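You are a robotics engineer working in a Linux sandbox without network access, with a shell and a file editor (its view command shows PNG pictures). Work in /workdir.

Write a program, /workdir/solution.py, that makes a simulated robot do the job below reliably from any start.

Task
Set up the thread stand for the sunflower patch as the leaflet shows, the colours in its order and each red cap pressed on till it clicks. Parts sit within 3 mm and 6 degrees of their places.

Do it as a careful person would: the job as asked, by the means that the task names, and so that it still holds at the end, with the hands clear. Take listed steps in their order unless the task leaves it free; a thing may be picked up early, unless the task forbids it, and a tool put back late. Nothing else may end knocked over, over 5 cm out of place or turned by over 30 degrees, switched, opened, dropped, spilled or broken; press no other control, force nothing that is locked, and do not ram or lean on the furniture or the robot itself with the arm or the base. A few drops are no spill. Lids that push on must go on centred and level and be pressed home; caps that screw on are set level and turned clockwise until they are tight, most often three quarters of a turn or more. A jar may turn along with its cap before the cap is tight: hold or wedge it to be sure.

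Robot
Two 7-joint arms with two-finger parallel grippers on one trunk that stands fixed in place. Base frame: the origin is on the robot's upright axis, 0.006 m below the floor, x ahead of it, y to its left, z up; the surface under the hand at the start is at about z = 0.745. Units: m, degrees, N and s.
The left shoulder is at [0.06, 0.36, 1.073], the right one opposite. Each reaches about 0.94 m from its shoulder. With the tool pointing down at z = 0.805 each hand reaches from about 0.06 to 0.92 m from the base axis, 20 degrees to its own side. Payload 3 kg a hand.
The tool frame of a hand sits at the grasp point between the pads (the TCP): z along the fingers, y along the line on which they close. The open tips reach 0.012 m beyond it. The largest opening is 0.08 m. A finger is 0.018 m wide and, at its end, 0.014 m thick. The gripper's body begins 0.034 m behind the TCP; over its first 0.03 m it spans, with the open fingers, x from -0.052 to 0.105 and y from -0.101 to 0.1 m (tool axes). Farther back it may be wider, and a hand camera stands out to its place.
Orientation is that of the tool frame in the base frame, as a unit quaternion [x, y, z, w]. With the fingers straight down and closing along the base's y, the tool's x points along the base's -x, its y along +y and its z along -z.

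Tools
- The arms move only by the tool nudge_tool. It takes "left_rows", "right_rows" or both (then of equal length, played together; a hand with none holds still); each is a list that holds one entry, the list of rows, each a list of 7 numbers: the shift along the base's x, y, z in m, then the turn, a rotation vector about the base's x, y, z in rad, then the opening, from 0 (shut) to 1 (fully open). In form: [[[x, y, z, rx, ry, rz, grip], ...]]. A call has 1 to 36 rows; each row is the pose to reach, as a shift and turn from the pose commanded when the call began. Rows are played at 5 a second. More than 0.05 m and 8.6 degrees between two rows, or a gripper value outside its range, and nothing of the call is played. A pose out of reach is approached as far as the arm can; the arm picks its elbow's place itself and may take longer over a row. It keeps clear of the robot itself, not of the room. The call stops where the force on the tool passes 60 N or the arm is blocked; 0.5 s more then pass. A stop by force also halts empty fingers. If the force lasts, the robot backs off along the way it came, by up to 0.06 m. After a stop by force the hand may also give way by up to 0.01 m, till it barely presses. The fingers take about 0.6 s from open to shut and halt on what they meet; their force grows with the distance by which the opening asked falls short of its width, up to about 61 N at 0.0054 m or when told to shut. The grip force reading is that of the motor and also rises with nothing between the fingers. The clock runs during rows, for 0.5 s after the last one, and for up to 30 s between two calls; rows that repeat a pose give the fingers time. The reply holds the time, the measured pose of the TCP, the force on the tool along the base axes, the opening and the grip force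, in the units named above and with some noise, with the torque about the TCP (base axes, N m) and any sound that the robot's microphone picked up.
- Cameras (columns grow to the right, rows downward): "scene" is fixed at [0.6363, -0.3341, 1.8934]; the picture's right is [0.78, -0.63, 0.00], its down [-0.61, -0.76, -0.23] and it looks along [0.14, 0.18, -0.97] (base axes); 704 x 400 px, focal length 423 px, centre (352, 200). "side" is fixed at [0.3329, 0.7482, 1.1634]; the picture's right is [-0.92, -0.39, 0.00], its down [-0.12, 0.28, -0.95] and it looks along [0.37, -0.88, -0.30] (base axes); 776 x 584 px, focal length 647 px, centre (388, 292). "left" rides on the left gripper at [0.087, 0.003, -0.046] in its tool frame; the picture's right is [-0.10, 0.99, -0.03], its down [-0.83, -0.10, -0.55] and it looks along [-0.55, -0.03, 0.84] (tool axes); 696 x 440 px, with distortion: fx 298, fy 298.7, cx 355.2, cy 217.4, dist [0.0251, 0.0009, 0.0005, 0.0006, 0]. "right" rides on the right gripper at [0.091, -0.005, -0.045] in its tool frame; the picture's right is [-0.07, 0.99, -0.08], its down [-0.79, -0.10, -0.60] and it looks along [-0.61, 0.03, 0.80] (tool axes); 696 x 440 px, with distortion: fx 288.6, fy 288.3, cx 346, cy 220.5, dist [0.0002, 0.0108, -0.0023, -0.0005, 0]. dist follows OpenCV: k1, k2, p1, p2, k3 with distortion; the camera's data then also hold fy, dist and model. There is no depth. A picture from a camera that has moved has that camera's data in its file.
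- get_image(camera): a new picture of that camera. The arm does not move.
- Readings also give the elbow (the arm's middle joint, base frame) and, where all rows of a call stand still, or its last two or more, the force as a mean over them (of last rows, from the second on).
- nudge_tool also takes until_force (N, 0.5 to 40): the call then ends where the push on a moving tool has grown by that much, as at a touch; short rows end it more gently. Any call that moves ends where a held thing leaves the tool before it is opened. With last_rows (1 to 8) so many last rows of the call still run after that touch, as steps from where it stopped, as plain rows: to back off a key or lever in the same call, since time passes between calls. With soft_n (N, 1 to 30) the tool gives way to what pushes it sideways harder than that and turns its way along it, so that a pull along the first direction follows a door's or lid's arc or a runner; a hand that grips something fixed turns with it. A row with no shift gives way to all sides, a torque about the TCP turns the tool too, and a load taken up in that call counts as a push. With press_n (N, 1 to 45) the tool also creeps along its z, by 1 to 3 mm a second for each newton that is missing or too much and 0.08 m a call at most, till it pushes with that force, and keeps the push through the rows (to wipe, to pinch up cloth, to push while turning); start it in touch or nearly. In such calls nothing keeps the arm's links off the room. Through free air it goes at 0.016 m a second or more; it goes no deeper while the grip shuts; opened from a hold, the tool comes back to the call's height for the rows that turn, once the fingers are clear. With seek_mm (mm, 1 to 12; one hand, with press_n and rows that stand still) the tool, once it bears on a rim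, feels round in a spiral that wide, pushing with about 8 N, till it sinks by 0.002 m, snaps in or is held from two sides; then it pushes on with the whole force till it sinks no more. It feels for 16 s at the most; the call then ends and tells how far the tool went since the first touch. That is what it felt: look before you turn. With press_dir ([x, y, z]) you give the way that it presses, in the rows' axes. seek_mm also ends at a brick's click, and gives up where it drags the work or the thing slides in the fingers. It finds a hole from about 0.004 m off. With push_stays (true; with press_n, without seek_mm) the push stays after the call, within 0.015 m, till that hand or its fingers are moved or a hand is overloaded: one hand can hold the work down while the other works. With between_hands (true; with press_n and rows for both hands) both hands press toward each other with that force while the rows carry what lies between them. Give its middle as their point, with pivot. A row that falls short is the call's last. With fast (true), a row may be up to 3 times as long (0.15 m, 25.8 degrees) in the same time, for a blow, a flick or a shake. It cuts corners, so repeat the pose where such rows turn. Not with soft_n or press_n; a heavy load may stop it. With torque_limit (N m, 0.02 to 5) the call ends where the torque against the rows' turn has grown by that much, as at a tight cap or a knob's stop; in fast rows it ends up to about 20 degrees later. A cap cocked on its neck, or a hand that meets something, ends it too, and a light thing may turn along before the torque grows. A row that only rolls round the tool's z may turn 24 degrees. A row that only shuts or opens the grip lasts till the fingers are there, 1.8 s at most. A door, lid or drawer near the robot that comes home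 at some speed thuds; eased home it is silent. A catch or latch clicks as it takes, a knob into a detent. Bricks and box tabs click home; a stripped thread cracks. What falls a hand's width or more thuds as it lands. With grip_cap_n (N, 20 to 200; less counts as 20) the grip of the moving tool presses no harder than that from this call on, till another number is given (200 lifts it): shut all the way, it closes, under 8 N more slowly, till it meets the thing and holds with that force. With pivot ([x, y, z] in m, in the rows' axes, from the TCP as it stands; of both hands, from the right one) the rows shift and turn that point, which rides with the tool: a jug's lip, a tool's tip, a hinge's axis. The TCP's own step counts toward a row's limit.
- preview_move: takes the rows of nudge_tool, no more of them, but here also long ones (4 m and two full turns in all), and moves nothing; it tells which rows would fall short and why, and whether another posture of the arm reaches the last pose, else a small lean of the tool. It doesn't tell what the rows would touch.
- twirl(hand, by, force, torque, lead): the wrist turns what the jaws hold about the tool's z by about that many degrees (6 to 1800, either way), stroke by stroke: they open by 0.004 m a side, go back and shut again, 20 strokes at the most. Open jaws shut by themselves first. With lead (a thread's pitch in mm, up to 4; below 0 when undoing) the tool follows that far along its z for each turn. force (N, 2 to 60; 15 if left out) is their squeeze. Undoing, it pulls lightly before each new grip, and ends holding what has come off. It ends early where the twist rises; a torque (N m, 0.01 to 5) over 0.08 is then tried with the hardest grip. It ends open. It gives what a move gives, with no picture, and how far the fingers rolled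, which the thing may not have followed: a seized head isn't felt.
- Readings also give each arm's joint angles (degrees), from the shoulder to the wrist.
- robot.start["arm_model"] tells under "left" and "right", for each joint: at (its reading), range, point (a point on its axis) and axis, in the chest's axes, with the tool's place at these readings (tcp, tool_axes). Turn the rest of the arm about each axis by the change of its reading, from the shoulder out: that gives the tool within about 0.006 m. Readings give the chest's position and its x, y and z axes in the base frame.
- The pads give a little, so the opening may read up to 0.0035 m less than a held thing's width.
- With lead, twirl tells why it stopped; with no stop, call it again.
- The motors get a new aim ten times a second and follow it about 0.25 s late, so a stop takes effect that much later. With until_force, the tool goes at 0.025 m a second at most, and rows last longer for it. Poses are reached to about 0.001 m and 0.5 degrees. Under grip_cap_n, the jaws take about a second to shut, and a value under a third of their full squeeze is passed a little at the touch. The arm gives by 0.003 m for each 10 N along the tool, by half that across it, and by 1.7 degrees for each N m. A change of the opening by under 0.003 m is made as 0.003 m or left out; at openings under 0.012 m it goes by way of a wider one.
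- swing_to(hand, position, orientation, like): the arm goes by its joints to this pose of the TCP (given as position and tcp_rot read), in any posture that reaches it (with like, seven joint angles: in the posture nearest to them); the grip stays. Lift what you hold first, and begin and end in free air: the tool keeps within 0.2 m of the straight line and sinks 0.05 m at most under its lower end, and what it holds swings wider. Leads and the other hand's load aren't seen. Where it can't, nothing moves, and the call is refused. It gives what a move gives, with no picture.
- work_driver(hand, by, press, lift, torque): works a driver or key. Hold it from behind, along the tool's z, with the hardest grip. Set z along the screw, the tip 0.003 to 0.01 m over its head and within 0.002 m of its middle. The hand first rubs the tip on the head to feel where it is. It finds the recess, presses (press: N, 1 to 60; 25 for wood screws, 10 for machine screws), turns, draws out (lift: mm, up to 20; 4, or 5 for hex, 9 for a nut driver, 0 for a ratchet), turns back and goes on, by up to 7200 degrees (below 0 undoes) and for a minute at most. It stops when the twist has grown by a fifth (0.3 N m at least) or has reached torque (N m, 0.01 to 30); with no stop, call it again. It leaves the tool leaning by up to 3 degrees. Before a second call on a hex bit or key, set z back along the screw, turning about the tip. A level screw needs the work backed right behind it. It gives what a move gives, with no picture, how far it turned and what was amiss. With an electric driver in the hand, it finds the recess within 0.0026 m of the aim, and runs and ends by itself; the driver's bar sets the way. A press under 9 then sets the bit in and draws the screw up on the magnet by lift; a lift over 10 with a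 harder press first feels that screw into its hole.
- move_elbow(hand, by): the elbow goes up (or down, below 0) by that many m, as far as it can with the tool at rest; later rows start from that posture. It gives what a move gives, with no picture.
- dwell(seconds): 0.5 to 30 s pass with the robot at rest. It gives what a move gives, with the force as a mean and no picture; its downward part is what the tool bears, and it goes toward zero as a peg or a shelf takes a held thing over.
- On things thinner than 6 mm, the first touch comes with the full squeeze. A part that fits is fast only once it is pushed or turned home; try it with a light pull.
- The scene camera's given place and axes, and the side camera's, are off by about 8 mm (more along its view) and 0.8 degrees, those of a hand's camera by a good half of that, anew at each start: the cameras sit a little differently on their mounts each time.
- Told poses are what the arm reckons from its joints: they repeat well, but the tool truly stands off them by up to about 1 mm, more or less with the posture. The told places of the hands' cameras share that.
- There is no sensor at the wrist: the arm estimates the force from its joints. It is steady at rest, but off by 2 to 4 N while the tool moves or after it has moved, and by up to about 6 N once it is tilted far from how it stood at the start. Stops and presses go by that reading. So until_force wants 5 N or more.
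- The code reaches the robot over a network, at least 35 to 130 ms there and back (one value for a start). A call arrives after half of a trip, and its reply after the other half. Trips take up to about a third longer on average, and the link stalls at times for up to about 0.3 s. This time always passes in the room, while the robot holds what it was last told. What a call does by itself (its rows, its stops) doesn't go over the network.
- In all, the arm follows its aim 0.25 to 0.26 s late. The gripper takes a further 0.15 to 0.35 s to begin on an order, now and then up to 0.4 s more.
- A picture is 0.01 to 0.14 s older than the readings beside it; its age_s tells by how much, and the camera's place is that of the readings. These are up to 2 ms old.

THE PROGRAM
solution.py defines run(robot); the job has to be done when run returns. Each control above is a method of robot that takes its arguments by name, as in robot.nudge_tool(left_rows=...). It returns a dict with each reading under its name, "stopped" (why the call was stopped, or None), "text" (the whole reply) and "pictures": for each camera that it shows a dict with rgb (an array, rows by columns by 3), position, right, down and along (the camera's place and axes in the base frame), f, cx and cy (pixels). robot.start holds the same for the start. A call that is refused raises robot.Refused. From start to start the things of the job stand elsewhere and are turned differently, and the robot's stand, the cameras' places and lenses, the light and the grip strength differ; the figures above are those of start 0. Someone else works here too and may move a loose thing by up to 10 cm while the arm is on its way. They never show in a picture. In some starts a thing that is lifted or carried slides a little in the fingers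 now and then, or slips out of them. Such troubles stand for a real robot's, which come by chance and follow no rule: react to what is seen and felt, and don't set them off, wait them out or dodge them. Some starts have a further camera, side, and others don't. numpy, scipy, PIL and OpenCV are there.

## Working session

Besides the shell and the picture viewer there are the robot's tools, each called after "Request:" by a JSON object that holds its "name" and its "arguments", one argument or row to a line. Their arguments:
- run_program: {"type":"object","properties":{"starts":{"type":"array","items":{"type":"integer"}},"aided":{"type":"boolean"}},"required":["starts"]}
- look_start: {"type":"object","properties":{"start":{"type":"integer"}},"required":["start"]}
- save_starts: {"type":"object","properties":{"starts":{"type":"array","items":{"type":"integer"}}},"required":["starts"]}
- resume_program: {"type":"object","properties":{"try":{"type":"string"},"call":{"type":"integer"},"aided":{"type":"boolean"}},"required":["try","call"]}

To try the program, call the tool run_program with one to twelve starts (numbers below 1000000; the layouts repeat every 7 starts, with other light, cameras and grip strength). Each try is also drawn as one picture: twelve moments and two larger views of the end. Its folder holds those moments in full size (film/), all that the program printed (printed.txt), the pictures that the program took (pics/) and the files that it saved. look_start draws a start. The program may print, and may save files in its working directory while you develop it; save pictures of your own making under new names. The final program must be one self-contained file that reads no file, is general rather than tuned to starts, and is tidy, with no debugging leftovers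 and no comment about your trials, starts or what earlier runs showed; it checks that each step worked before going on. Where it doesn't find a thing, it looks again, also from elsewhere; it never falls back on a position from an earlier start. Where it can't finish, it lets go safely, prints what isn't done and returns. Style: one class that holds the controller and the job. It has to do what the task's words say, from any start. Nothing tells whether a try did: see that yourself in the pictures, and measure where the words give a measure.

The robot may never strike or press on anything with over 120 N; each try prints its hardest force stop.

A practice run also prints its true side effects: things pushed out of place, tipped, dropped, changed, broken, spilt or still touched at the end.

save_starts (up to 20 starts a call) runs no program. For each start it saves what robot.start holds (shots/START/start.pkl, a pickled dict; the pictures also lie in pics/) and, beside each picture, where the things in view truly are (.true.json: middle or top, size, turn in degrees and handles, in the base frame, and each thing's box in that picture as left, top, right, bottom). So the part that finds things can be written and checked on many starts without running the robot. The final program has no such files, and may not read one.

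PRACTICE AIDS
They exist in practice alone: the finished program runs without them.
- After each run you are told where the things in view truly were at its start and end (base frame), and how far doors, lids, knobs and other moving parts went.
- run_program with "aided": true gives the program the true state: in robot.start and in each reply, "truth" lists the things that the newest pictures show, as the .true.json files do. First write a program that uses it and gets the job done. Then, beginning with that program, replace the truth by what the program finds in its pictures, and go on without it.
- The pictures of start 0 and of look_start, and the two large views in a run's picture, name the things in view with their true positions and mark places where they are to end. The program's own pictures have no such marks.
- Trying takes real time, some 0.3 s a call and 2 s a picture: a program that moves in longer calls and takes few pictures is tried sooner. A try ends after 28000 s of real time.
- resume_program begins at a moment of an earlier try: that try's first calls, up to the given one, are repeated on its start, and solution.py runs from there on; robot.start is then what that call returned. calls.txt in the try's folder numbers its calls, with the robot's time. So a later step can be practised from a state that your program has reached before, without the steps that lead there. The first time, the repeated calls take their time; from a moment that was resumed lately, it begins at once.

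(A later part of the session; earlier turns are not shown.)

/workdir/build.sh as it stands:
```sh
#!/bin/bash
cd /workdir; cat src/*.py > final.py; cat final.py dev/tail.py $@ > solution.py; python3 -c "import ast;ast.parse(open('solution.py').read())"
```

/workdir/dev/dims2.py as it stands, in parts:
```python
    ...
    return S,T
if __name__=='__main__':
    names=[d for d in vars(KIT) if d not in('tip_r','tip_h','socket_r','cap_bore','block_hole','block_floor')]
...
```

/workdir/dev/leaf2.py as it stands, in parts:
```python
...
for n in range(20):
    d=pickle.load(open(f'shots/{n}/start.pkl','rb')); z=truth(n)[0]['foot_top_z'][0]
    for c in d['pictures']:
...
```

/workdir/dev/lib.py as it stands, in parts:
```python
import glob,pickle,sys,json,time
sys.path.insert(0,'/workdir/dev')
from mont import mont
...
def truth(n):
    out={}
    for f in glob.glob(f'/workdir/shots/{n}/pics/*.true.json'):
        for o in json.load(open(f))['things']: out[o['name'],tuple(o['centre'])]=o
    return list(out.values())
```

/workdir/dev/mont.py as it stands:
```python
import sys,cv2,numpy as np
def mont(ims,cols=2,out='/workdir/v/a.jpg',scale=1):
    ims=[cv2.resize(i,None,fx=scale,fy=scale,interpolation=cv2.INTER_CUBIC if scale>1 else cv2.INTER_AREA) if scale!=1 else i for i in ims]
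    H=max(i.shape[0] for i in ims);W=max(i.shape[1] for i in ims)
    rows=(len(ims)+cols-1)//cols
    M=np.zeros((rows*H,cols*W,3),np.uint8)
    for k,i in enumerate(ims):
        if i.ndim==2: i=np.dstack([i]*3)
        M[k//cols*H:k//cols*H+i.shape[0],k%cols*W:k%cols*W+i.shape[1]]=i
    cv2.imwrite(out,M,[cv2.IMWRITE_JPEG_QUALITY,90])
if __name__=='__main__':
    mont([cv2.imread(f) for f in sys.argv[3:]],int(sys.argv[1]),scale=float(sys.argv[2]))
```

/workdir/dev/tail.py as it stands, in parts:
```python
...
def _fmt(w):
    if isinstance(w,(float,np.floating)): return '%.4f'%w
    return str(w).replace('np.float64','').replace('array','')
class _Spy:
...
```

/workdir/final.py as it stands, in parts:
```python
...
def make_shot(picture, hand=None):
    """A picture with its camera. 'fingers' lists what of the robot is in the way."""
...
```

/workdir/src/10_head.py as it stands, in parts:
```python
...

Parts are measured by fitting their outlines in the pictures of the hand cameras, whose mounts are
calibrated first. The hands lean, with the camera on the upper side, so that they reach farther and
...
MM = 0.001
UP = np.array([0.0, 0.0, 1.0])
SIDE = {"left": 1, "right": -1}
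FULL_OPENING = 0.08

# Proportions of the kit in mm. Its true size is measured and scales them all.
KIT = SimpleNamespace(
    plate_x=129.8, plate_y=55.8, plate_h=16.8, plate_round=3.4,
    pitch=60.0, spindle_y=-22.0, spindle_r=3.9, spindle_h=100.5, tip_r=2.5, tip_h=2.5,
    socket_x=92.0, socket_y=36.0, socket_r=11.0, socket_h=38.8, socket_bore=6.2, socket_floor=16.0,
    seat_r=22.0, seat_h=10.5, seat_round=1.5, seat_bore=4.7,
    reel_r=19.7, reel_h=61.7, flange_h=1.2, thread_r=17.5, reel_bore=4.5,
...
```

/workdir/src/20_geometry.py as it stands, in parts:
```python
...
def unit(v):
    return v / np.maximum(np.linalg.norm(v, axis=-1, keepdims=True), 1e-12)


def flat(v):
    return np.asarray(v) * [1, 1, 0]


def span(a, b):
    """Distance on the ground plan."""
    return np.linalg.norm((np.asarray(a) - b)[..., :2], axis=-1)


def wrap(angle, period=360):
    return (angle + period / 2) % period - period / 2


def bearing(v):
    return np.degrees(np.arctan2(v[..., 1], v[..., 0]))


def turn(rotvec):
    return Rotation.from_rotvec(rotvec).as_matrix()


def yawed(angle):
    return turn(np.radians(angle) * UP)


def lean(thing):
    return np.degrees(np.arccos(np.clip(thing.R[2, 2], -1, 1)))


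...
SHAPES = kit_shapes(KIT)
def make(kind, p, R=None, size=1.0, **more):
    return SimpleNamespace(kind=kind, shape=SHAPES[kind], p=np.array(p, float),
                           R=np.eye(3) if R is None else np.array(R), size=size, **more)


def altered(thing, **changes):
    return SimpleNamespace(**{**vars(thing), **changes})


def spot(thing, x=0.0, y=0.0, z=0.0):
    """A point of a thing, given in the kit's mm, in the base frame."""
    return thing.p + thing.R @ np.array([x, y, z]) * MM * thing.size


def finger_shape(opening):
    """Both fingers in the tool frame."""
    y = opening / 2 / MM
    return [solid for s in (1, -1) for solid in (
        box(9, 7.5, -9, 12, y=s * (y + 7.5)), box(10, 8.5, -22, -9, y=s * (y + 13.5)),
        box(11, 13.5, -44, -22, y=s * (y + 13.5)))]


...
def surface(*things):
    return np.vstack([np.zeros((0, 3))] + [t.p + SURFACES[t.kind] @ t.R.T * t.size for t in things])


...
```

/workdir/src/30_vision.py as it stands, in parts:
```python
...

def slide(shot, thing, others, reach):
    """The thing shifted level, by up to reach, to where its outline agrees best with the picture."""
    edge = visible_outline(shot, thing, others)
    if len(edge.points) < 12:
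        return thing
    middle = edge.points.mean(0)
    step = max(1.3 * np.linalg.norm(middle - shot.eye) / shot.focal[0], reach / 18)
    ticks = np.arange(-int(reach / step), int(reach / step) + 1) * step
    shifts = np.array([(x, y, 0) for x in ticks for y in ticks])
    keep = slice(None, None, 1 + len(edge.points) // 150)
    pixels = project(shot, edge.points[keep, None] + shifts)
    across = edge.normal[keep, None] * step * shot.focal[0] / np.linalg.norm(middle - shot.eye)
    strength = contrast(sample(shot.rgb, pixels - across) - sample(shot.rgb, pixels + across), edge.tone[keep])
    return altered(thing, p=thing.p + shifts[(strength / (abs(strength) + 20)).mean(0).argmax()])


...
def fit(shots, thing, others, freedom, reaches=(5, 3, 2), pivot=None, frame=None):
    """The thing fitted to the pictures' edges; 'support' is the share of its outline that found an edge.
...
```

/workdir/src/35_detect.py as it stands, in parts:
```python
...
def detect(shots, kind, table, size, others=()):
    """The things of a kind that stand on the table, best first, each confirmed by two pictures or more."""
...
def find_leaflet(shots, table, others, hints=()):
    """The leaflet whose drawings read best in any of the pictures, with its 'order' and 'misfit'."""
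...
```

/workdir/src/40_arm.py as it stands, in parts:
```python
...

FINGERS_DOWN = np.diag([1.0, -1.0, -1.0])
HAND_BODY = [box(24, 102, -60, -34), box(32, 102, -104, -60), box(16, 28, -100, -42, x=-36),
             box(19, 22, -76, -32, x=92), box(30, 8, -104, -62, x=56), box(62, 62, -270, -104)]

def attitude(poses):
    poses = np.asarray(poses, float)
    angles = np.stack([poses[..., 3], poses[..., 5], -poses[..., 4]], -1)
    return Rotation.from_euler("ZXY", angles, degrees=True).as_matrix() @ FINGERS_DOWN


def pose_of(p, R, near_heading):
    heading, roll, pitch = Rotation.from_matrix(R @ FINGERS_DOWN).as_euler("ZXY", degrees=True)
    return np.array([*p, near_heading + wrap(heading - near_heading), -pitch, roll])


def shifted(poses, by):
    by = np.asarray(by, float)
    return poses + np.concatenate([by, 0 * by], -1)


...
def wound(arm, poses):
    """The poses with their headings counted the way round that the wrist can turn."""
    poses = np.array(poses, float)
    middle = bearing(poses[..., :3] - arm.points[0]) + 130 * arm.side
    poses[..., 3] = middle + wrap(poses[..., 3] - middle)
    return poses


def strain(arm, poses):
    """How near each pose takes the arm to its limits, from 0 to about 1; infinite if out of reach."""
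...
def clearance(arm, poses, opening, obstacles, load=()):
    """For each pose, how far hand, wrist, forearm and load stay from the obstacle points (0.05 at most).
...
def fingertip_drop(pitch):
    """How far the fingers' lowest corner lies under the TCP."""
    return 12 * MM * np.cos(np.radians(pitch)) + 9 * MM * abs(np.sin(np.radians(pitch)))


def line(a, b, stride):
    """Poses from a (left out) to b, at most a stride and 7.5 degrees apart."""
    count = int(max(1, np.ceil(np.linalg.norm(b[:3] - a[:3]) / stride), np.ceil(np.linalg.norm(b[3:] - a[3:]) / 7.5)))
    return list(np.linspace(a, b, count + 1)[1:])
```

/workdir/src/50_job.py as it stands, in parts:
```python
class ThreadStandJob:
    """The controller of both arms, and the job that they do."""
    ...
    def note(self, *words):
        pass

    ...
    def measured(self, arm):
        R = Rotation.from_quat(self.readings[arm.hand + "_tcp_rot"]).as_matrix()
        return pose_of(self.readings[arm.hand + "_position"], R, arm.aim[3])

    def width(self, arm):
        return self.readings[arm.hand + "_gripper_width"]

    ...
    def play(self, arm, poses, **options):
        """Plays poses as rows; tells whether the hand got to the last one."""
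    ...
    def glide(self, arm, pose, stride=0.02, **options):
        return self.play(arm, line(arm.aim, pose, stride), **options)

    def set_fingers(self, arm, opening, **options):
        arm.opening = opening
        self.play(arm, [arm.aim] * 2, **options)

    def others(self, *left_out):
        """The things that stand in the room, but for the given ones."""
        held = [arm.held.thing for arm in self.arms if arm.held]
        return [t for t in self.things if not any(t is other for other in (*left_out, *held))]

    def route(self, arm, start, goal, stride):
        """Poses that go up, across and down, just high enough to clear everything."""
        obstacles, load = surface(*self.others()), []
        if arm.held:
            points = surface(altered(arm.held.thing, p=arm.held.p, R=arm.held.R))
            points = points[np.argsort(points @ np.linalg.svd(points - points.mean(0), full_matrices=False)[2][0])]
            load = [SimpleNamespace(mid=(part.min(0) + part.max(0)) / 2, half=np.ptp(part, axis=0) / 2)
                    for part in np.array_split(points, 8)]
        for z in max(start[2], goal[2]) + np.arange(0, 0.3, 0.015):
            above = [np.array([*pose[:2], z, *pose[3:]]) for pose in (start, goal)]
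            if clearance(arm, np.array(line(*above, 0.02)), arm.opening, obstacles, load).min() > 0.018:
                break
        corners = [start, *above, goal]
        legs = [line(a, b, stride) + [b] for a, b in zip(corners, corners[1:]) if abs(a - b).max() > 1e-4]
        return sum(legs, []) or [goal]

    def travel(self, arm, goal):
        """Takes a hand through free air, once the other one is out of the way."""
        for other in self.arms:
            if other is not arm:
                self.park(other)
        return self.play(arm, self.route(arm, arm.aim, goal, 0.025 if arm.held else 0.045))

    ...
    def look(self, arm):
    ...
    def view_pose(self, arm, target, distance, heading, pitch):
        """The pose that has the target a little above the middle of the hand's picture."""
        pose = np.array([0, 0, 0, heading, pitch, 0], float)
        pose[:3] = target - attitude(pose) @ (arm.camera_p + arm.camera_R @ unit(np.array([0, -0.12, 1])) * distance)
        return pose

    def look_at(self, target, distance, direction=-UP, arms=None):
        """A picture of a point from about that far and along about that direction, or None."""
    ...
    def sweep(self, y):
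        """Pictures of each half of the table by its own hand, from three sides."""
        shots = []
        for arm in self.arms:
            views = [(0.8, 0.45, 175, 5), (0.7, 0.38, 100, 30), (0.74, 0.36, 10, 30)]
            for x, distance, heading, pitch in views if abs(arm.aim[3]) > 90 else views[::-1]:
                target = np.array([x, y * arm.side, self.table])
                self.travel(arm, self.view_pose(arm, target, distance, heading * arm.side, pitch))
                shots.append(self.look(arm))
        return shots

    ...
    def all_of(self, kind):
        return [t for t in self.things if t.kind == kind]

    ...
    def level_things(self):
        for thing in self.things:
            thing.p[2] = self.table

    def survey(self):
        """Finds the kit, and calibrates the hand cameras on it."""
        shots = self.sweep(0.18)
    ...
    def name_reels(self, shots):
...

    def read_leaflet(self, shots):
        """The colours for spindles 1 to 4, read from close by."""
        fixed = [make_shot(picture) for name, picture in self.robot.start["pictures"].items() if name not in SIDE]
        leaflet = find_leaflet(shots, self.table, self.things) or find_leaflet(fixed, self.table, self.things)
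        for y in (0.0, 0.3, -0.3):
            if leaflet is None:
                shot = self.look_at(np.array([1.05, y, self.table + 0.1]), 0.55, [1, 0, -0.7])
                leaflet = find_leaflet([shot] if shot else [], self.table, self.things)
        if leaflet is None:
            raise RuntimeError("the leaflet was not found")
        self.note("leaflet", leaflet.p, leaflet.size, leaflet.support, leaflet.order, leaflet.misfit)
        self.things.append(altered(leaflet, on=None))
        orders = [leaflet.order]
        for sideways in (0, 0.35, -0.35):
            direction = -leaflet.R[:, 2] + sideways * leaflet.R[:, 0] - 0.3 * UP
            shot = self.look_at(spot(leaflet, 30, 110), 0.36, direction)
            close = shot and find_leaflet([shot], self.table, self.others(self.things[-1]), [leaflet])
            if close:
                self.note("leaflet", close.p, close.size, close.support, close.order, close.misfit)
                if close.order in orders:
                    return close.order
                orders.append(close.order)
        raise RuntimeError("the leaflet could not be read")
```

View /workdir/v/a.jpg

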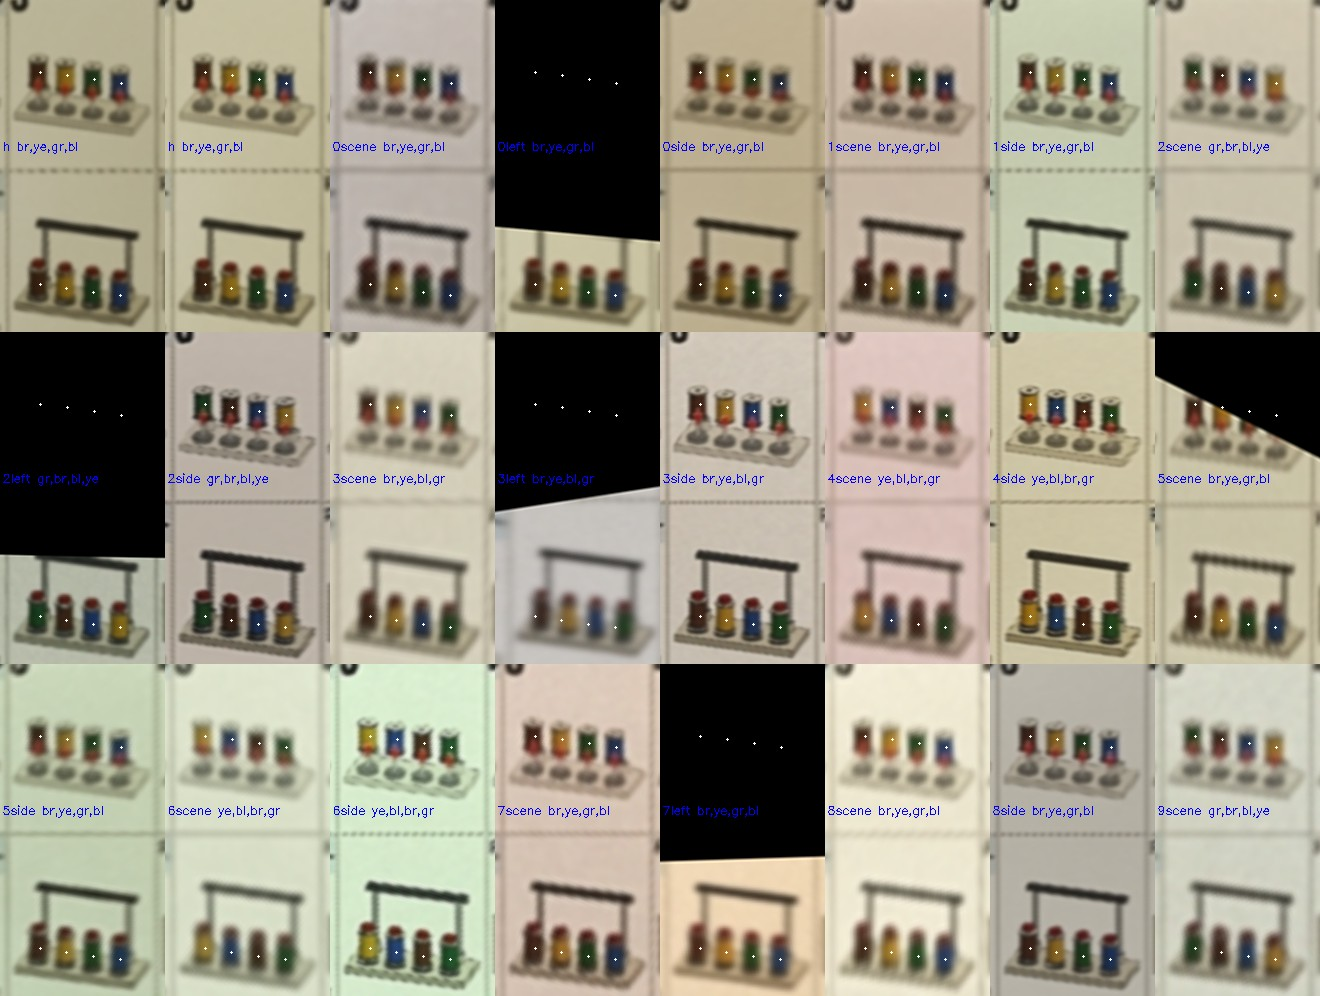

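```bash
cd /workdir && python3 - <<'E'
s=open('/workdir/src/40_arm.py').read()
s=s.replace('''FINGERS_DOWN = np.diag([1.0, -1.0, -1.0])
''','''FINGERS_DOWN = np.diag([1.0, -1.0, -1.0])
WRIST = 0.207
''').replace("0.207 * ","WRIST * ")
old=s[s.index("def pose_of"):s.index("def shifted")]
s=s.replace(old,'''def pose_of(p, R, near_heading=0):
    heading, roll, pitch = Rotation.from_matrix(R @ FINGERS_DOWN).as_euler("ZXY", degrees=True).T
    return np.concatenate([p, np.stack([near_heading + wrap(heading - near_heading), -pitch, roll], -1)], -1)


''')
old=s[s.index("def line("):]
s=s.replace(old,'''def line(a, b, stride):
    """Poses from a (left out) to b, at most a stride and 7.5 degrees apart."""
    count = int(max(1, np.ceil(np.linalg.norm(b[:3] - a[:3]) / stride), np.ceil(np.linalg.norm(b[3:] - a[3:]) / 7.5)))
    return list(np.linspace(a, b, count + 1)[1:])


def arc(arm, a, b, stride, bulge):
    """Like a line, but it is the wrist that goes straight, or bulges toward the shoulder."""
    def wrist(poses):
        return -WRIST * flat(attitude(poses)[..., 2])

    for count in itertools.count(len(line(a, b, stride))):
        t = np.linspace(0, 1, count + 1)[:, None]
        poses = a + t * (b - a)
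        poses = shifted(poses, (1 - t) * wrist(a) + t * wrist(b) - wrist(poses)
                        + bulge * np.sin(np.pi * t) * unit(flat(arm.points[0] - poses[:, :3])))
        if np.linalg.norm(np.diff(poses[:, :3], axis=0), axis=1).max() <= stride + 1e-6:
            return list(poses[1:])


# ---------------------------------------------------------------- holding things

def thickness(thing):
    """A thing's width between the fingers."""
    return 2 * MM * thing.size * {"seat": KIT.seat_r, "reel": KIT.reel_r, "cap": KIT.cap_r, "mast": KIT.mast_r,
                                  "bar": KIT.bar_y}[thing.kind]


def hold_of(thing, p, R):
    """How a thing sits in the frame of a tool."""
    return SimpleNamespace(thing=thing, p=(thing.p - p) @ R, R=R.T @ thing.R)


def carried(hold, p, R):
    """The held thing as it stands in the room when the tool is at that place."""
    return altered(hold.thing, p=p + R @ hold.p, R=R @ hold.R)


def holds(thing):
    """The ways to hold a thing, each with its cost. The fingers close level."""
    upright = altered(thing, p=np.zeros(3), R=np.eye(3))
    offsets, pitches = [0], (35, 28, 20, 10, 0)
    if thing.kind == "bar":
        offsets, pitches = (0, -25, 25, -50, 50), (30, 20, 10, 0, -10)
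    for offset, pitch in itertools.product(offsets, pitches):
        height = {"reel": (KIT.reel_h - 12) * MM * thing.size,
                  "mast": (KIT.mast_h - 28) * MM * thing.size}.get(thing.kind, fingertip_drop(pitch) + 2 * MM)
        hold = hold_of(upright, np.array([offset * MM, 0, height]), attitude([0, 0, 0, 0, pitch, 0]))
        yield altered(hold, thing=thing), abs(pitch - 30) / 40 + abs(offset) / 60


def hand_poses(arm, hold, p, R):
    """All poses in which a hold has its thing at that place; turning it about its axis changes nothing."""
    spins = np.radians(np.arange(0, 360, 180 if hold.thing.kind == "bar" else 10))
    tool = R @ turn(spins[:, None] * UP) @ hold.R.T
    return wound(arm, pose_of(p - tool @ hold.p, tool))


def nearest_pose(hold, p, R, pose):
    """The pose that has the held thing at that place with the least turn from a given pose."""
    change = R.T @ attitude(pose) @ hold.R
    spin = np.degrees(np.arctan2(change[1, 0] - change[0, 1], change[0, 0] + change[1, 1]))
    tool = R @ yawed(180 * round(spin / 180) if hold.thing.kind == "bar" else spin) @ hold.R.T
    return pose_of(p - tool @ hold.p, tool, pose[3])


def load_boxes(hold):
    """Boxes in the tool frame that cover a held thing."""
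    if hold is None:
        return []
    points = surface(carried(hold, np.zeros(3), np.eye(3)))
    points = points[np.argsort(points @ hold.R[:, 0 if hold.thing.kind == "bar" else 2])]
    return [SimpleNamespace(mid=(part.min(0) + part.max(0)) / 2, half=np.ptp(part, axis=0) / 2)
            for part in np.array_split(points, 8)]


''')
open('/workdir/src/40_arm.py','w').write(s)

s=open('/workdir/src/50_job.py').read()
old=s[s.index("    def route("):s.index("    def travel(")]
s=s.replace(old,'''    def route(self, arm, start, goal, stride):
        """Poses that go up, across and down, within reach and just high enough to clear everything."""
        obstacles, load = surface(*self.others()), load_boxes(arm.held)
        for z in max(start[2], goal[2]) + np.arange(0, 0.3, 0.015):
            a, b = (np.array([*pose[:2], z, *pose[3:]]) for pose in (start, goal))
            for bulge in (0, 0.04, 0.08, 0.14, 0):
                across = np.array(arc(arm, a, b, 0.02, bulge))
                if np.isfinite(strain(arm, across[1:-2:2])).all():
                    break
            if clearance(arm, across, arm.opening, obstacles, load).min() > 0.018:
                break
        legs = [line(start, a, stride), arc(arm, a, b, stride, bulge), line(b, goal, stride)]
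        return [pose for leg in legs for pose in leg + leg[-1:] * (len(leg) > 1)]

''')
s=s.replace('''            views = [(0.8, 0.45, 175, 5), (0.7, 0.38, 100, 30), (0.74, 0.36, 10, 30)]
            for x, distance, heading, pitch in views if abs(arm.aim[3]) > 90 else views[::-1]:
                target = np.array([x, y * arm.side, self.table])
''','''            views = [(0.78, 0, 0.45, 175, 5), (0.62, 0.12, 0.38, 95, 25), (0.74, 0, 0.36, 10, 30)]
            for x, outward, distance, heading, pitch in views if abs(arm.aim[3]) > 90 else views[::-1]:
                target = np.array([x, (y + outward) * arm.side, self.table])
''')
old=s[s.index("    def read_leaflet("):]
s=s.replace(old,'''    def read_leaflet(self, shots):
        """The colours for spindles 1 to 4, once two pictures more are for them than against."""
        fixed = [make_shot(picture) for name, picture in self.robot.start["pictures"].items() if name not in SIDE]
        readings = [find_leaflet([shot], self.table, self.things) for shot in shots + fixed]
        for sideways in (0, 0.4, -0.4, 0.8, -0.8, None):
            readings = [leaflet for leaflet in readings if leaflet]
            orders = [leaflet.order for leaflet in readings]
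            self.note("leaflet", [(t.p.round(3), t.order, round(t.misfit, 2)) for t in readings])
            for leaflet in readings:
                if 2 * orders.count(leaflet.order) >= len(orders) + 2:
                    self.things.append(altered(leaflet, place=None))
                    return leaflet.order
            if sideways is not None:
                target = spot(readings[0], 30, 110) if readings else np.array([1.05, sideways / 2, self.table + 0.1])
                shot = self.look_at(target, 0.5, [1, sideways, -0.8])
                readings.append(shot and find_leaflet([shot], self.table, self.things, readings[:1]))
        raise RuntimeError("the leaflet could not be read")

''')
s=s.replace('''        for thing in self.things:
            thing.on = None
        for mast, x in zip(masts, (-KIT.block_hole, KIT.block_hole)):
            self.things.append(altered(mast, p=spot(block, x, 0, KIT.block_floor), on=block))
''','''        for thing in self.things:
            thing.place = None
        for mast, place in zip(masts, places_on(block, "mast")):
            self.things.append(altered(mast, p=spot(block, *place.at), size=self.size, place=place))
''')
open('/workdir/src/50_job.py','w').write(s)

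s=open('/workdir/src/20_geometry.py').read()
s=s.replace('''def finger_shape(''','''def places_on(carrier, kind):
    """The places for a kind of part on the stand or the block, from left to right.

    'at' is the part's underside when it is home, 'depth' its way there from the first touch.
    """
    k = KIT
    spindles = [((i - 1.5) * k.pitch, k.spindle_y) for i in range(4)]
    plan, home, entry = {
        ("stand", "seat"): (spindles, k.plate_h, k.spindle_h),
        ("stand", "reel"): (spindles, k.plate_h + k.seat_h, k.spindle_h),
        ("stand", "cap"): (spindles, k.plate_h + k.seat_h + k.reel_h, k.spindle_h),
        ("stand", "mast"): ([(-k.socket_x, k.socket_y), (k.socket_x, k.socket_y)], k.socket_floor, k.socket_h),
        ("stand", "bar"): ([(0, k.socket_y)], k.socket_floor + k.mast_h - k.pin_h, k.socket_floor + k.mast_h),
        ("block", "mast"): ([(-k.block_hole, 0), (k.block_hole, 0)], k.block_floor, k.block_h),
    }[carrier.kind, kind]
    return [SimpleNamespace(carrier=carrier, at=(x, y, home), depth=(entry - home) * MM * carrier.size) for x, y in plan]


def finger_shape(''')
open('/workdir/src/20_geometry.py','w').write(s)
E
cat > src/60_handle.py <<'E'
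    # ------------------------------------------------------------ planning

    def best_pose(self, arm, hold, p, R, gap, rise, fall=0.0):
        """Cost, pose and early release of the best way to have a held thing at a place.

        gap: the fingers' room on each side; rise: the way in and out; fall: how far it may slide home alone.
        """
        poses = hand_poses(arm, hold, p, R)
        costs = strain(arm, np.vstack([poses, shifted(poses, rise * UP)])).reshape(2, -1).max(0)
        costs += abs(poses[:, 3] - bearing(p - arm.points[0]) - 20 * arm.side) / 250
        obstacles = surface(*self.others(hold.thing))
        obstacles = obstacles[span(obstacles, p) < 0.4]
        best = np.inf, None, 0.0
        for i in np.argsort(costs):
            for early in np.arange(0, fall + 1e-6, 4 * MM):
                if costs[i] + 15 * early >= best[0]:
                    break
                room = clearance(arm, shifted(poses[i:i + 1], early * UP), thickness(hold.thing) + 2 * gap, obstacles)[0]
                cost = costs[i] + 15 * early + (6 * MM / room) ** 2 if room > 4.5 * MM else np.inf
                if cost < best[0]:
                    best = cost, poses[i], early
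        return best

    def pick_pose(self, arm, hold, p, R):
        return self.best_pose(arm, hold, p, R, PICK_GAP, HOVER)

    def place_pose(self, arm, hold, place):
        fall = {"seat": place.depth - 0.02, "reel": 0.012}.get(hold.thing.kind, 0) if place.depth else 0
        return self.best_pose(arm, hold, spot(place.carrier, *place.at), place.carrier.R, RELEASE_GAP,
                              place.depth + 0.03, fall)

    def plan(self, thing, place):
        """The arm, hold and pose with which to take a thing so as to bring it to a place, or None."""
        options = []
        for arm, (hold, cost) in itertools.product(self.arms, holds(thing)):
            pick_cost, pose, _ = self.pick_pose(arm, hold, thing.p, thing.R)
            if cost + pick_cost < min((option.cost for option in options), default=np.inf):
                cost += pick_cost + self.place_pose(arm, hold, place)[0]
                if cost < np.inf:
                    options.append(SimpleNamespace(cost=cost, arm=arm, hold=hold, pose=pose, place=place))
        return min(options, key=lambda option: option.cost, default=None)

E
python3 - <<'E'
s=open('/workdir/src/10_head.py').read()
s=s.replace('''FULL_OPENING = 0.08
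''','''FULL_OPENING = 0.08
PICK_GAP, RELEASE_GAP = 5 * MM, 3 * MM
HOVER = 0.06
''')
open('/workdir/src/10_head.py','w').write(s)
E
cat > dev/world.py <<'E'
import sys; sys.path.insert(0,'/workdir/dev')
from lib import *
def world(n):
    d=pickle.load(open(f'/workdir/shots/{n}/start.pkl','rb'))
    job=ThreadStandJob(SimpleNamespace(start=d)); T=truth(n)
    st=[t for t in T if 'base' in t['name']][0]; job.table=z=st['foot_top_z'][0]; job.size=s=st['size'][0]/.26
    for t in T:
        k={'base':'stand'}.get(t['name'].split()[-1],t['name'].split()[-1])
        job.things.append(make(k,[*t['centre'][:2],t['foot_top_z'][0]],yawed(t['yaw']),s,place=None,colour=t['name'].split()[0]))
    job.stand=job.all_of('stand')[0]
    a,b=[m.p for m in job.all_of('mast')]
    job.things.append(make('block',[*((a+b)/2)[:2],z],yawed(bearing(b-a)),s,place=None))
    sh=[make_shot(d['pictures'][c]) for c in('scene','side') if c in d['pictures']]
    for r in detect(sh[:1],'reel',z,s):
        if all(span(r.p,t.p)>0.035 for t in job.all_of('reel')): job.things.append(altered(r,place=None,colour=None))
    L=find_leaflet(sh,z,[]); job.things.append(altered(L,place=None)); job.order=L.order
    return job
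if __name__=='__main__':
  for n in map(int,sys.argv[1:]):
    job=world(n); print('start',n,[(k,len(job.all_of(k))) for k in SHAPES])
    if n==0:
        for arm in job.arms:
          for y in (.18,.4,.05): print(strain(arm,np.array([job.view_pose(arm,np.array([x,(y+o)*arm.side,.745]),d,h*arm.side,p) for x,o,d,h,p in [(0.78, 0, 0.45, 175, 5), (0.62, 0.12, 0.38, 95, 25), (0.74, 0, 0.36, 10, 30)]])))
    for kind in ('seat','reel','cap','mast','bar'):
        for i,place in enumerate(places_on(job.stand,kind)):
            c=[t for t in job.all_of(kind) if t.place is None and (kind!='reel' or t.colour==job.order[i])]
            if not c: print('  none',kind); continue
            t=max(c,key=lambda t:t.p[1]); t0=time.time()
            pl=job.plan(t,place); t0=time.time()-t0
            if pl:
                c2,p2,e=job.place_pose(pl.arm,pl.hold,place)
                print('  %-4s %d %-5s cost %.2f (place %.2f) pitch %3.0f head %4.0f -> %4.0f early %2.0f off %.0f  t%.1f'%(kind,i,pl.arm.hand,pl.cost,c2,pl.pose[4],pl.pose[3],p2[3],e*1000,span(pl.pose[:3],t.p)*1000,t0))
            else: print('  %-4s %d RELAY'%(kind,i),t.p[:2],spot(job.stand,*place.at)[:2],[(a.hand[0],round(min(job.pick_pose(a,h,t.p,t.R)[0] for h,_ in holds(t)),2),round(min(job.place_pose(a,h,place)[0] for h,_ in holds(t)),2)) for a in job.arms])
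            t.p=spot(job.stand,*place.at); t.R=job.stand.R; t.place=place
E
(python3 dev/world.py 0 1 2 3 > /tmp/a.txt 2>&1 & python3 dev/world.py 4 5 6 > /tmp/b.txt 2>&1; wait); cat /tmp/a.txt /tmp/b.txt | sed 's/np.float64//g'
```

```text
start 0 [('stand', 1), ('bar', 1), ('seat', 4), ('cap', 4), ('reel', 7), ('mast', 2), ('block', 1), ('leaflet', 1)]
[0. 0. 0.]
[0. 0. 0.]
[0. 0. 0.]
[0. 0. 0.]
[0. 0. 0.]
[0. 0. 0.]
Traceback (most recent call last):
  File "/workdir/dev/world.py", line 29, in <module>
    pl=job.plan(t,place); t0=time.time()-t0
  File "/workdir/final.py", line 1096, in plan
  File "/workdir/final.py", line 807, in holds
    if not self.calibrated:
          ^^^^^^^^^^^^^^^^^
TypeError: altered() got multiple values for argument 'thing'
start 4 [('stand', 1), ('bar', 1), ('seat', 4), ('cap', 4), ('reel', 5), ('mast', 2), ('block', 1), ('leaflet', 1)]
Traceback (most recent call last):
  File "/workdir/dev/world.py", line 29, in <module>
    pl=job.plan(t,place); t0=time.time()-t0
  File "/workdir/final.py", line 1096, in plan
  File "/workdir/final.py", line 807, in holds
    if not self.calibrated:
          ^^^^^^^^^^^^^^^^^
TypeError: altered() got multiple values for argument 'thing'
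```

```bash
cd /workdir && sed -i 's/^def altered(thing, \*\*changes):/def altered(original, **changes):/; s/{\*\*vars(thing), \*\*changes}/{**vars(original), **changes}/' src/20_geometry.py && ./build.sh && export OMP_NUM_THREADS=1 OPENBLAS_NUM_THREADS=1; (python3 dev/world.py 0 1 2 3 > /tmp/a.txt 2>&1 & python3 dev/world.py 4 5 6 > /tmp/b.txt 2>&1; wait); cat /tmp/a.txt /tmp/b.txt | sed 's/np.float64//g'
```

```text
start 0 [('stand', 1), ('bar', 1), ('seat', 4), ('cap', 4), ('reel', 7), ('mast', 2), ('block', 1), ('leaflet', 1)]
[0. 0. 0.]
[0. 0. 0.]
[0. 0. 0.]
[0. 0. 0.]
[0. 0. 0.]
[0. 0. 0.]
  seat 0 right cost 1.30 (place 1.17) pitch  28 head  -16 ->   17 early 60 off 0  t0.5
  seat 1 right cost 1.26 (place 1.06) pitch  28 head  -46 ->    7 early 60 off 0  t1.2
  seat 2 right cost 1.22 (place 1.06) pitch  28 head  -37 ->   -3 early 60 off 0  t1.4
  seat 3 right cost 1.03 (place 0.81) pitch  28 head  -62 ->   -3 early 44 off 0  t1.3
  reel 0 left  cost 0.56 (place 0.47) pitch  28 head   17 ->  -23 early 12 off 0  t0.4
  reel 1 left  cost 1.00 (place 0.69) pitch  28 head   -2 ->   17 early 12 off 0  t0.3
  reel 2 right cost 0.68 (place 0.40) pitch  20 head   15 ->   17 early 12 off 0  t0.9
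  reel 3 left  cost 0.69 (place 0.31) pitch  35 head  -18 ->   17 early  0 off 0  t0.4
  cap  0 right cost 1.47 (place 0.97) pitch  28 head   13 ->    7 early  0 off 0  t0.3
  cap  1 right cost 1.06 (place 0.92) pitch  28 head  -13 ->  -33 early  0 off 0  t0.3
  cap  2 right cost 1.01 (place 0.91) pitch  28 head  -24 ->  -33 early  0 off 0  t0.4
  cap  3 right cost 0.98 (place 0.90) pitch  28 head  -27 ->  -33 early  0 off 0  t0.5
  mast 0 right cost 0.76 (place 0.19) pitch  35 head  -55 ->   17 early  0 off 0  t0.1
  mast 1 right cost 0.10 (place 0.02) pitch  28 head  -27 ->   -3 early  0 off 0  t0.2
  bar  0 right cost 2.37 (place 0.82) pitch -10 head -125 -> -123 early  0 off 0  t1.4
start 1 [('stand', 1), ('bar', 1), ('seat', 4), ('cap', 4), ('reel', 6), ('mast', 2), ('block', 1), ('leaflet', 1)]
  seat 0 left  cost 1.17 (place 1.02) pitch  28 head    0 ->    0 early 48 off 0  t2.0
  seat 1 left  cost 1.07 (place 1.00) pitch  28 head  -15 ->    0 early 48 off 0  t2.0
  seat 2 left  cost 1.06 (place 0.98) pitch  28 head  -28 ->    0 early 48 off 0  t1.9
  seat 3 right cost 0.93 (place 0.85) pitch  28 head   -8 ->   20 early 44 off 0  t0.6
  reel 0 left  cost 0.58 (place 0.34) pitch  28 head   60 ->    0 early  4 off 0  t0.4
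  reel 1 left  cost 0.79 (place 0.50) pitch  20 head   25 ->   50 early 12 off 0  t0.6
  reel 2 left  cost 0.82 (place 0.52) pitch  20 head   29 ->   50 early 12 off 0  t0.7
  reel 3 left  cost 1.05 (place 0.41) pitch  20 head   72 ->   50 early  4 off 0  t0.6
  cap  0 left  cost 1.17 (place 0.82) pitch  28 head   45 ->    0 early  0 off 0  t0.7
  cap  1 left  cost 0.96 (place 0.80) pitch  28 head  -15 ->    0 early  0 off 0  t0.6
  cap  2 right cost 1.29 (place 0.97) pitch  28 head    4 ->    0 early  0 off 0  t0.5
  cap  3 right cost 0.94 (place 0.82) pitch  28 head  -11 ->    0 early  0 off 0  t0.3
  mast 0 RELAY [ 0.856 -0.101] [0.8029 0.2722] [('l', inf, (0.03)), ('r', (0.07), inf)]
  mast 1 right cost 0.17 (place 0.09) pitch  28 head   -8 ->   20 early  0 off 0  t0.1
  bar  0 left  cost 1.07 (place 0.42) pitch  20 head   95 ->   90 early  0 off 0  t0.9
start 2 [('stand', 1), ('bar', 1), ('seat', 4), ('cap', 4), ('reel', 6), ('mast', 2), ('block', 1), ('leaflet', 1)]
  seat 0 left  cost 1.26 (place 1.13) pitch  28 head  -31 ->  -11 early 60 off 0  t0.9
  seat 1 right cost 1.31 (place 1.01) pitch  20 head  -17 ->    9 early 56 off 0  t1.2
  seat 2 right cost 1.35 (place 1.11) pitch  28 head  -52 ->    9 early 60 off 0  t1.4
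  seat 3 right cost 0.99 (place 0.85) pitch  28 head  -41 ->   -1 early 48 off 0  t1.3
  reel 0 right cost 0.63 (place 0.36) pitch  20 head   17 ->    9 early 12 off 0  t0.5
  reel 1 left  cost 0.86 (place 0.45) pitch  20 head   30 ->   -1 early 12 off 0  t0.4
  reel 2 left  cost 2.64 (place 0.67) pitch  28 head   18 ->    9 early 12 off 0  t0.2
  reel 3 left  cost 2.07 (place 0.29) pitch  35 head  -28 ->    9 early  4 off 0  t0.1
  cap  0 right cost 1.64 (place 1.02) pitch  20 head  -45 ->    9 early  0 off 0  t0.3
  cap  1 right cost 1.06 (place 0.94) pitch  28 head  -13 ->  -41 early  0 off 0  t0.4
  cap  2 right cost 1.11 (place 0.93) pitch  28 head  -39 ->  -41 early  0 off 0  t0.5
  cap  3 right cost 1.00 (place 0.92) pitch  28 head  -34 ->  -41 early  0 off 0  t0.4
  mast 0 right cost 0.19 (place 0.06) pitch  28 head  -28 ->    9 early  0 off 0  t0.2
  mast 1 right cost 0.11 (place 0.04) pitch  28 head  -31 ->   -1 early  0 off 0  t0.2
  bar  0 right cost 2.60 (place 0.60) pitch -10 head -122 -> -131 early  0 off 25  t1.1
start 3 [('stand', 1), ('bar', 1), ('seat', 4), ('cap', 4), ('reel', 6), ('mast', 2), ('block', 1), ('leaflet', 1)]
  seat 0 left  cost 0.94 (place 0.87) pitch  28 head  -30 ->  -13 early 48 off 0  t2.0
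  seat 1 right cost 1.29 (place 1.04) pitch  28 head  -54 ->   17 early 48 off 0  t1.5
  seat 2 right cost 1.32 (place 1.06) pitch  28 head  -40 ->   17 early 48 off 0  t1.2
  seat 3 right cost 1.33 (place 1.13) pitch  28 head  -53 ->  -13 early 60 off 0  t1.1
  reel 0 right cost 0.49 (place 0.21) pitch  28 head   25 ->    7 early  4 off 0  t0.5
  reel 1 left  cost 0.83 (place 0.43) pitch  20 head   23 ->  -33 early 12 off 0  t0.3
  reel 2 right cost 0.82 (place 0.45) pitch  20 head   16 ->  -33 early 12 off 0  t0.6
  reel 3 right cost 0.71 (place 0.43) pitch  20 head   14 ->  -33 early 12 off 0  t0.5
  cap  0 right cost 0.93 (place 0.81) pitch  28 head  -15 ->   17 early  0 off 0  t0.3
  cap  1 right cost 1.03 (place 0.83) pitch  28 head  -41 ->   17 early  0 off 0  t0.3
  cap  2 right cost 0.95 (place 0.85) pitch  28 head  -35 ->   17 early  0 off 0  t0.3
  cap  3 right cost 1.07 (place 0.86) pitch  35 head  -41 ->   -3 early  0 off 0  t0.3
  mast 0 right cost 0.13 (place 0.02) pitch  28 head  -17 ->    7 early  0 off 0  t0.1
  mast 1 right cost 0.10 (place 0.03) pitch  28 head  -25 ->   -3 early  0 off 0  t0.1
  bar  0 RELAY [ 0.652 -0.134] [ 0.8423 -0.0925] [('l', (0.47), inf), ('r', (0.44), inf)]
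start 4 [('stand', 1), ('bar', 1), ('seat', 4), ('cap', 4), ('reel', 5), ('mast', 2), ('block', 1), ('leaflet', 1)]
  seat 0 right cost 1.13 (place 0.93) pitch  28 head   -7 ->  -17 early 44 off 0  t2.0
  seat 1 left  cost 1.27 (place 1.01) pitch  28 head  -32 ->    3 early 48 off 0  t2.2
  seat 2 right cost 1.15 (place 0.97) pitch  28 head  -46 ->    3 early 48 off 0  t1.8
  seat 3 right cost 1.08 (place 0.93) pitch  28 head  -47 ->   13 early 40 off 0  t1.6
  reel 0 left  cost 0.84 (place 0.26) pitch  20 head   31 ->   -7 early  4 off 0  t0.3
  reel 1 right cost 0.91 (place 0.55) pitch  20 head    9 ->  -47 early 12 off 0  t1.1
  reel 2 left  cost 0.93 (place 0.64) pitch  20 head   13 ->  -37 early 12 off 0  t0.5
  reel 3 right cost 0.80 (place 0.52) pitch  20 head   25 ->  -47 early 12 off 0  t0.8
  cap  0 right cost 1.06 (place 0.80) pitch  28 head    3 ->    3 early  0 off 0  t0.4
  cap  1 right cost 0.99 (place 0.78) pitch  28 head    4 ->    3 early  0 off 0  t0.4
  cap  2 right cost 0.95 (place 0.77) pitch  28 head  -20 ->    3 early  0 off 0  t0.4
  cap  3 right cost 0.88 (place 0.78) pitch  28 head  -30 ->    3 early  0 off 0  t0.4
  mast 0 right cost 0.72 (place 0.03) pitch  35 head  -25 ->   13 early  0 off 0  t0.1
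  mast 1 right cost 0.15 (place 0.03) pitch  28 head  -15 ->   -7 early  0 off 0  t0.1
  bar  0 right cost 1.86 (place 1.25) pitch  30 head  -79 -> -267 early  0 off 0  t1.4
start 5 [('stand', 1), ('bar', 1), ('seat', 4), ('cap', 4), ('reel', 6), ('mast', 2), ('block', 1), ('leaflet', 1)]
  seat 0 right cost 1.18 (place 0.95) pitch  28 head  -36 ->  -33 early 40 off 0  t1.3
  seat 1 left  cost 1.11 (place 0.98) pitch  28 head  -37 ->  -13 early 44 off 0  t1.9
  seat 2 right cost 1.20 (place 1.02) pitch  28 head  -39 ->  -13 early 44 off 0  t1.5
  seat 3 right cost 1.05 (place 0.85) pitch  28 head  -61 ->    7 early 40 off 0  t1.3
  reel 0 left  cost 0.34 (place 0.26) pitch  28 head    5 ->  -23 early  0 off 0  t0.5
  reel 1 left  cost 1.09 (place 0.89) pitch  28 head   35 ->   27 early 12 off 0  t0.4
  reel 2 right cost 0.86 (place 0.58) pitch  20 head   15 ->  -63 early 12 off 0  t1.0
  reel 3 right cost 1.31 (place 0.73) pitch  28 head  -24 ->   17 early  0 off 0  t0.6
  cap  0 right cost 1.65 (place 0.84) pitch  28 head    7 ->  -13 early  0 off 0  t0.5
  cap  1 right cost 0.98 (place 0.83) pitch  28 head  -17 ->  -13 early  0 off 0  t0.4
  cap  2 right cost 1.04 (place 0.81) pitch  28 head  -47 ->  -13 early  0 off 0  t0.5
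  cap  3 right cost 0.88 (place 0.80) pitch  28 head  -32 ->  -13 early  0 off 0  t0.4
  mast 0 right cost 0.25 (place 0.03) pitch  28 head  -50 ->    7 early  0 off 0  t0.2
  mast 1 right cost 0.10 (place 0.03) pitch  28 head  -25 ->   -3 early  0 off 0  t0.2
  bar  0 right cost 1.73 (place 0.52) pitch  -0 head -101 -> -103 early  0 off 0  t1.1
start 6 [('stand', 1), ('bar', 1), ('seat', 4), ('cap', 4), ('reel', 7), ('mast', 2), ('block', 1), ('leaflet', 1)]
  seat 0 left  cost 1.06 (place 0.94) pitch  28 head  -34 ->  -25 early 40 off 0  t1.6
  seat 1 right cost 1.27 (place 1.07) pitch  28 head  -28 ->   15 early 56 off 0  t1.3
  seat 2 right cost 1.37 (place 1.07) pitch  28 head  -47 ->  -15 early 48 off 0  t1.5
  seat 3 right cost 0.97 (place 0.82) pitch  28 head  -46 ->    5 early 44 off 0  t1.3
  reel 0 left  cost 1.26 (place 0.28) pitch  35 head   -3 ->  -25 early  0 off 0  t0.1
  reel 1 left  cost 0.84 (place 0.51) pitch  20 head   10 ->   35 early 12 off 0  t0.4
  reel 2 right cost 0.77 (place 0.51) pitch  20 head   27 ->   25 early 12 off 0  t0.9
  reel 3 left  cost 0.52 (place 0.41) pitch  28 head   13 ->   25 early  0 off 0  t0.3
  cap  0 right cost 1.14 (place 0.87) pitch  28 head    9 ->  -15 early  0 off 0  t0.5
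  cap  1 right cost 1.84 (place 0.98) pitch  10 head  -73 ->  -15 early  0 off 0  t0.6
  cap  2 right cost 0.91 (place 0.84) pitch  28 head  -20 ->  -15 early  0 off 0  t0.4
  cap  3 right cost 2.73 (place 0.88) pitch  35 head -303 ->    5 early  0 off 0  t0.3
  mast 0 right cost 0.18 (place 0.03) pitch  28 head  -26 ->    5 early  0 off 0  t0.2
  mast 1 right cost 0.09 (place 0.03) pitch  28 head  -17 ->   -5 early  0 off 0  t0.2
  bar  0 right cost 2.41 (place 0.57) pitch -10 head  -99 -> -105 early  0 off 0  t1.2
```

```bash
cd /workdir && python3 - <<'E'
s=open('/workdir/src/30_vision.py').read()
s=s.replace('''def slide(shot, thing, others, reach):
    """The thing shifted level, by up to reach, to where its outline agrees best with the picture."""''','''def slide(shot, thing, others, reach, plane=((1, 0, 0), (0, 1, 0))):
    """The thing shifted in a plane, by up to reach, to where its outline agrees best with the picture."""''')
s=s.replace("shifts = np.array([(x, y, 0) for x in ticks for y in ticks])","shifts = np.array(list(itertools.product(ticks, ticks))) @ plane")
open('/workdir/src/30_vision.py','w').write(s)
s=open('/workdir/src/60_handle.py').read()
old=s[s.index("    def place_pose"):s.index("    def plan(")]
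s=s.replace(old,'''    def place_pose(self, arm, hold, place):
        """Cost, pose, early release and the thing's tilt. A bar out of reach goes on a little tilted."""
        fall = {"seat": place.depth - 0.02, "reel": 0.012}.get(hold.thing.kind, 0) if place.depth else 0
        away = np.sign(place.carrier.R[0, 1])
        options = []
        for tilt in (0, 2, 4, 6, 9) if hold.thing.kind == "bar" and place.depth else (0,):
            R = turn([np.radians(away * tilt), 0, 0])
            cost, pose, early = self.best_pose(arm, hold, spot(place.carrier, *place.at), place.carrier.R @ R,
                                               RELEASE_GAP, place.depth + 0.03, fall)
            options.append(SimpleNamespace(cost=cost + tilt / 3, pose=pose, early=early, tilt=R))
        return min(options, key=lambda option: option.cost)

''').replace("self.place_pose(arm, hold, place)[0]","self.place_pose(arm, hold, place).cost")
s+='''    # ------------------------------------------------------------ keeping track of things

    def update(self, thing, seen):
        """Takes over a thing's measured place; what sits on it goes along."""
        thing.p, thing.R = np.array([*seen.p[:2], thing.p[2]]), yawed(bearing(seen.R[:, 0]))
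        for part in self.things:
            if part.place and part.place.carrier is thing:
                part.p, part.R = spot(thing, *part.place.at), thing.R

    def measure(self, shots, thing, extra=()):
        """A thing that stands on the table as the pictures show it, or None if it isn't there."""
        others = self.others(thing) + list(extra)
        freedom = 4, 4, 0.7, 0.15, 0.15, 2 * (thing.kind in ("stand", "bar", "block")), 0
        seen = fit(shots, slide(shots[0], thing, others, 4 * MM), others, freedom)
        self.note("measure", thing.kind, (seen.p - thing.p) / MM, bearing(seen.R[:, 0]), seen.support, seen.share)
        if seen.support < 0.55:
            return None
        self.update(thing, seen)
        return seen

    def measure_hold(self, arm, shot):
        """Finds how the held thing sits in the fingers now; tells whether it is seen there."""
        thing = carried(arm.held, shot.p, shot.R)
        freedom = 3, 0.3, 3, 0.3, 3, 0.3, 0
        seen = fit([shot], thing, [], freedom, (6, 4, 2, 2), shot.p, shot.R)
        hold = altered(hold_of(seen, shot.p, shot.R), thing=arm.held.thing)
        self.note("hold", thing.kind, (seen.p - thing.p) / MM, np.degrees(Rotation.from_matrix(hold.R @ arm.held.R.T).as_rotvec()), seen.support, seen.share)
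        arm.held = hold
        return seen.support > 0.5

    # ------------------------------------------------------------ taking and putting

    def take(self, plan):
        """Takes a thing up; tells whether it is in the hand."""
        arm, thing = plan.arm, plan.hold.thing
        arm.opening = thickness(thing) + 2 * PICK_GAP
        self.travel(arm, shifted(plan.pose, HOVER * UP))
        shot = self.look(arm)
        if not self.measure([shot], thing.place.carrier if thing.place else thing):
            return False
        pose = nearest_pose(plan.hold, thing.p, thing.R, plan.pose)
        above = shifted(pose, (HOVER - 0.01) * UP)
        if self.play(arm, line(arm.aim, above, 4 * MM) + line(above, pose, 4 * MM) + [pose], until_force=9):
            self.set_fingers(arm, 0, grip_cap_n=40)
            self.note("gripped", thing.kind, self.width(arm) / MM, thickness(thing) / MM, (self.measured(arm) - pose)[:3] / MM)
            if abs(self.width(arm) - thickness(thing) + 2 * MM) < 6 * MM:
                now = self.measured(arm)
                arm.held = hold_of(thing, now[:3], attitude(now))
                arm.held.p[1] = 0
                depth, thing.place = thing.place.depth if thing.place else 0, None
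                self.glide(arm, shifted(arm.aim, (depth + 0.02) * UP), 6 * MM)
                return True
        return False

    def let_go(self, arm, rise):
        self.set_fingers(arm, max(thickness(arm.held.thing), self.width(arm)) + 2 * RELEASE_GAP)
        arm.held = None
        self.glide(arm, shifted(arm.aim, rise * UP), 0.01)

    def aim_at(self, arm, place, way):
        """The pose that has the held thing in its place, by a picture of both."""
        shot = self.look(arm)
        self.measure_hold(arm, shot)
        carrier = self.measure([shot], place.carrier, [carried(arm.held, shot.p, shot.R)])
        return nearest_pose(arm.held, spot(carrier, *place.at), carrier.R @ way.tilt, arm.aim)

    def put(self, arm, place):
        thing = arm.held.thing
        way = self.place_pose(arm, arm.held, place)
        self.travel(arm, shifted(way.pose, (place.depth + 0.022) * UP))
        for attempt in range(3):
            pose = self.aim_at(arm, place, way)
            above, inside = (shifted(pose, (place.depth + d) * UP) for d in (4 * MM, -7 * MM))
            end = shifted(pose, (way.early or -2 * MM) * UP)
            self.glide(arm, above, 6 * MM)
            self.note("above", (self.measured(arm) - above)[:3] / MM)
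            self.play(arm, line(above, inside, 1.5 * MM) + line(inside, end, 3 * MM), until_force=9)
            left = self.measured(arm)[2] - pose[2]
            self.note("down", thing.kind, left / MM, "of", place.depth / MM, "early", way.early / MM, (self.measured(arm) - pose)[:2] / MM)
            if left < place.depth - 5 * MM:
                break
            self.glide(arm, shifted(pose, (place.depth + 0.022) * UP), 6 * MM)
        if thing.kind == "cap":
            self.play(arm, [arm.aim] * 8, press_n=30, press_dir=[0, 0, -1])
            self.note("pressed", (self.measured(arm) - pose)[:3] / MM)
        self.let_go(arm, 0.05)
        thing.place = place
        self.update(place.carrier, place.carrier)
        shot = self.look(arm)
        seen = fit([shot], thing, self.others(thing), (1, 1, 5, 1, 1, 0, 0))
        self.note("placed", thing.kind, (seen.p - thing.p) / MM, lean(seen), seen.support, seen.share)

'''
open('/workdir/src/60_handle.py','w').write(s)
E
cat > src/90_run.py <<'E'
    def run(self):
        shots = self.survey()
        self.name_reels(shots)
        order = self.read_leaflet(shots)
        for kind in ("seat", "reel", "cap", "mast", "bar"):
            for i, place in enumerate(places_on(self.stand, kind)):
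                free = [t for t in self.all_of(kind) if not (t.place and t.place.carrier is self.stand)
                        and (kind != "reel" or t.colour == order[i])]
                plan = self.plan(max(free, key=lambda t: t.p[1]), place)
                self.note("plan", kind, i, plan.arm.hand, plan.cost, plan.pose)
                if not self.take(plan):
                    raise RuntimeError("not taken")
                self.put(plan.arm, place)


def run(robot):
    ThreadStandJob(robot).run()
E
./build.sh
```

```text
(no output)
```

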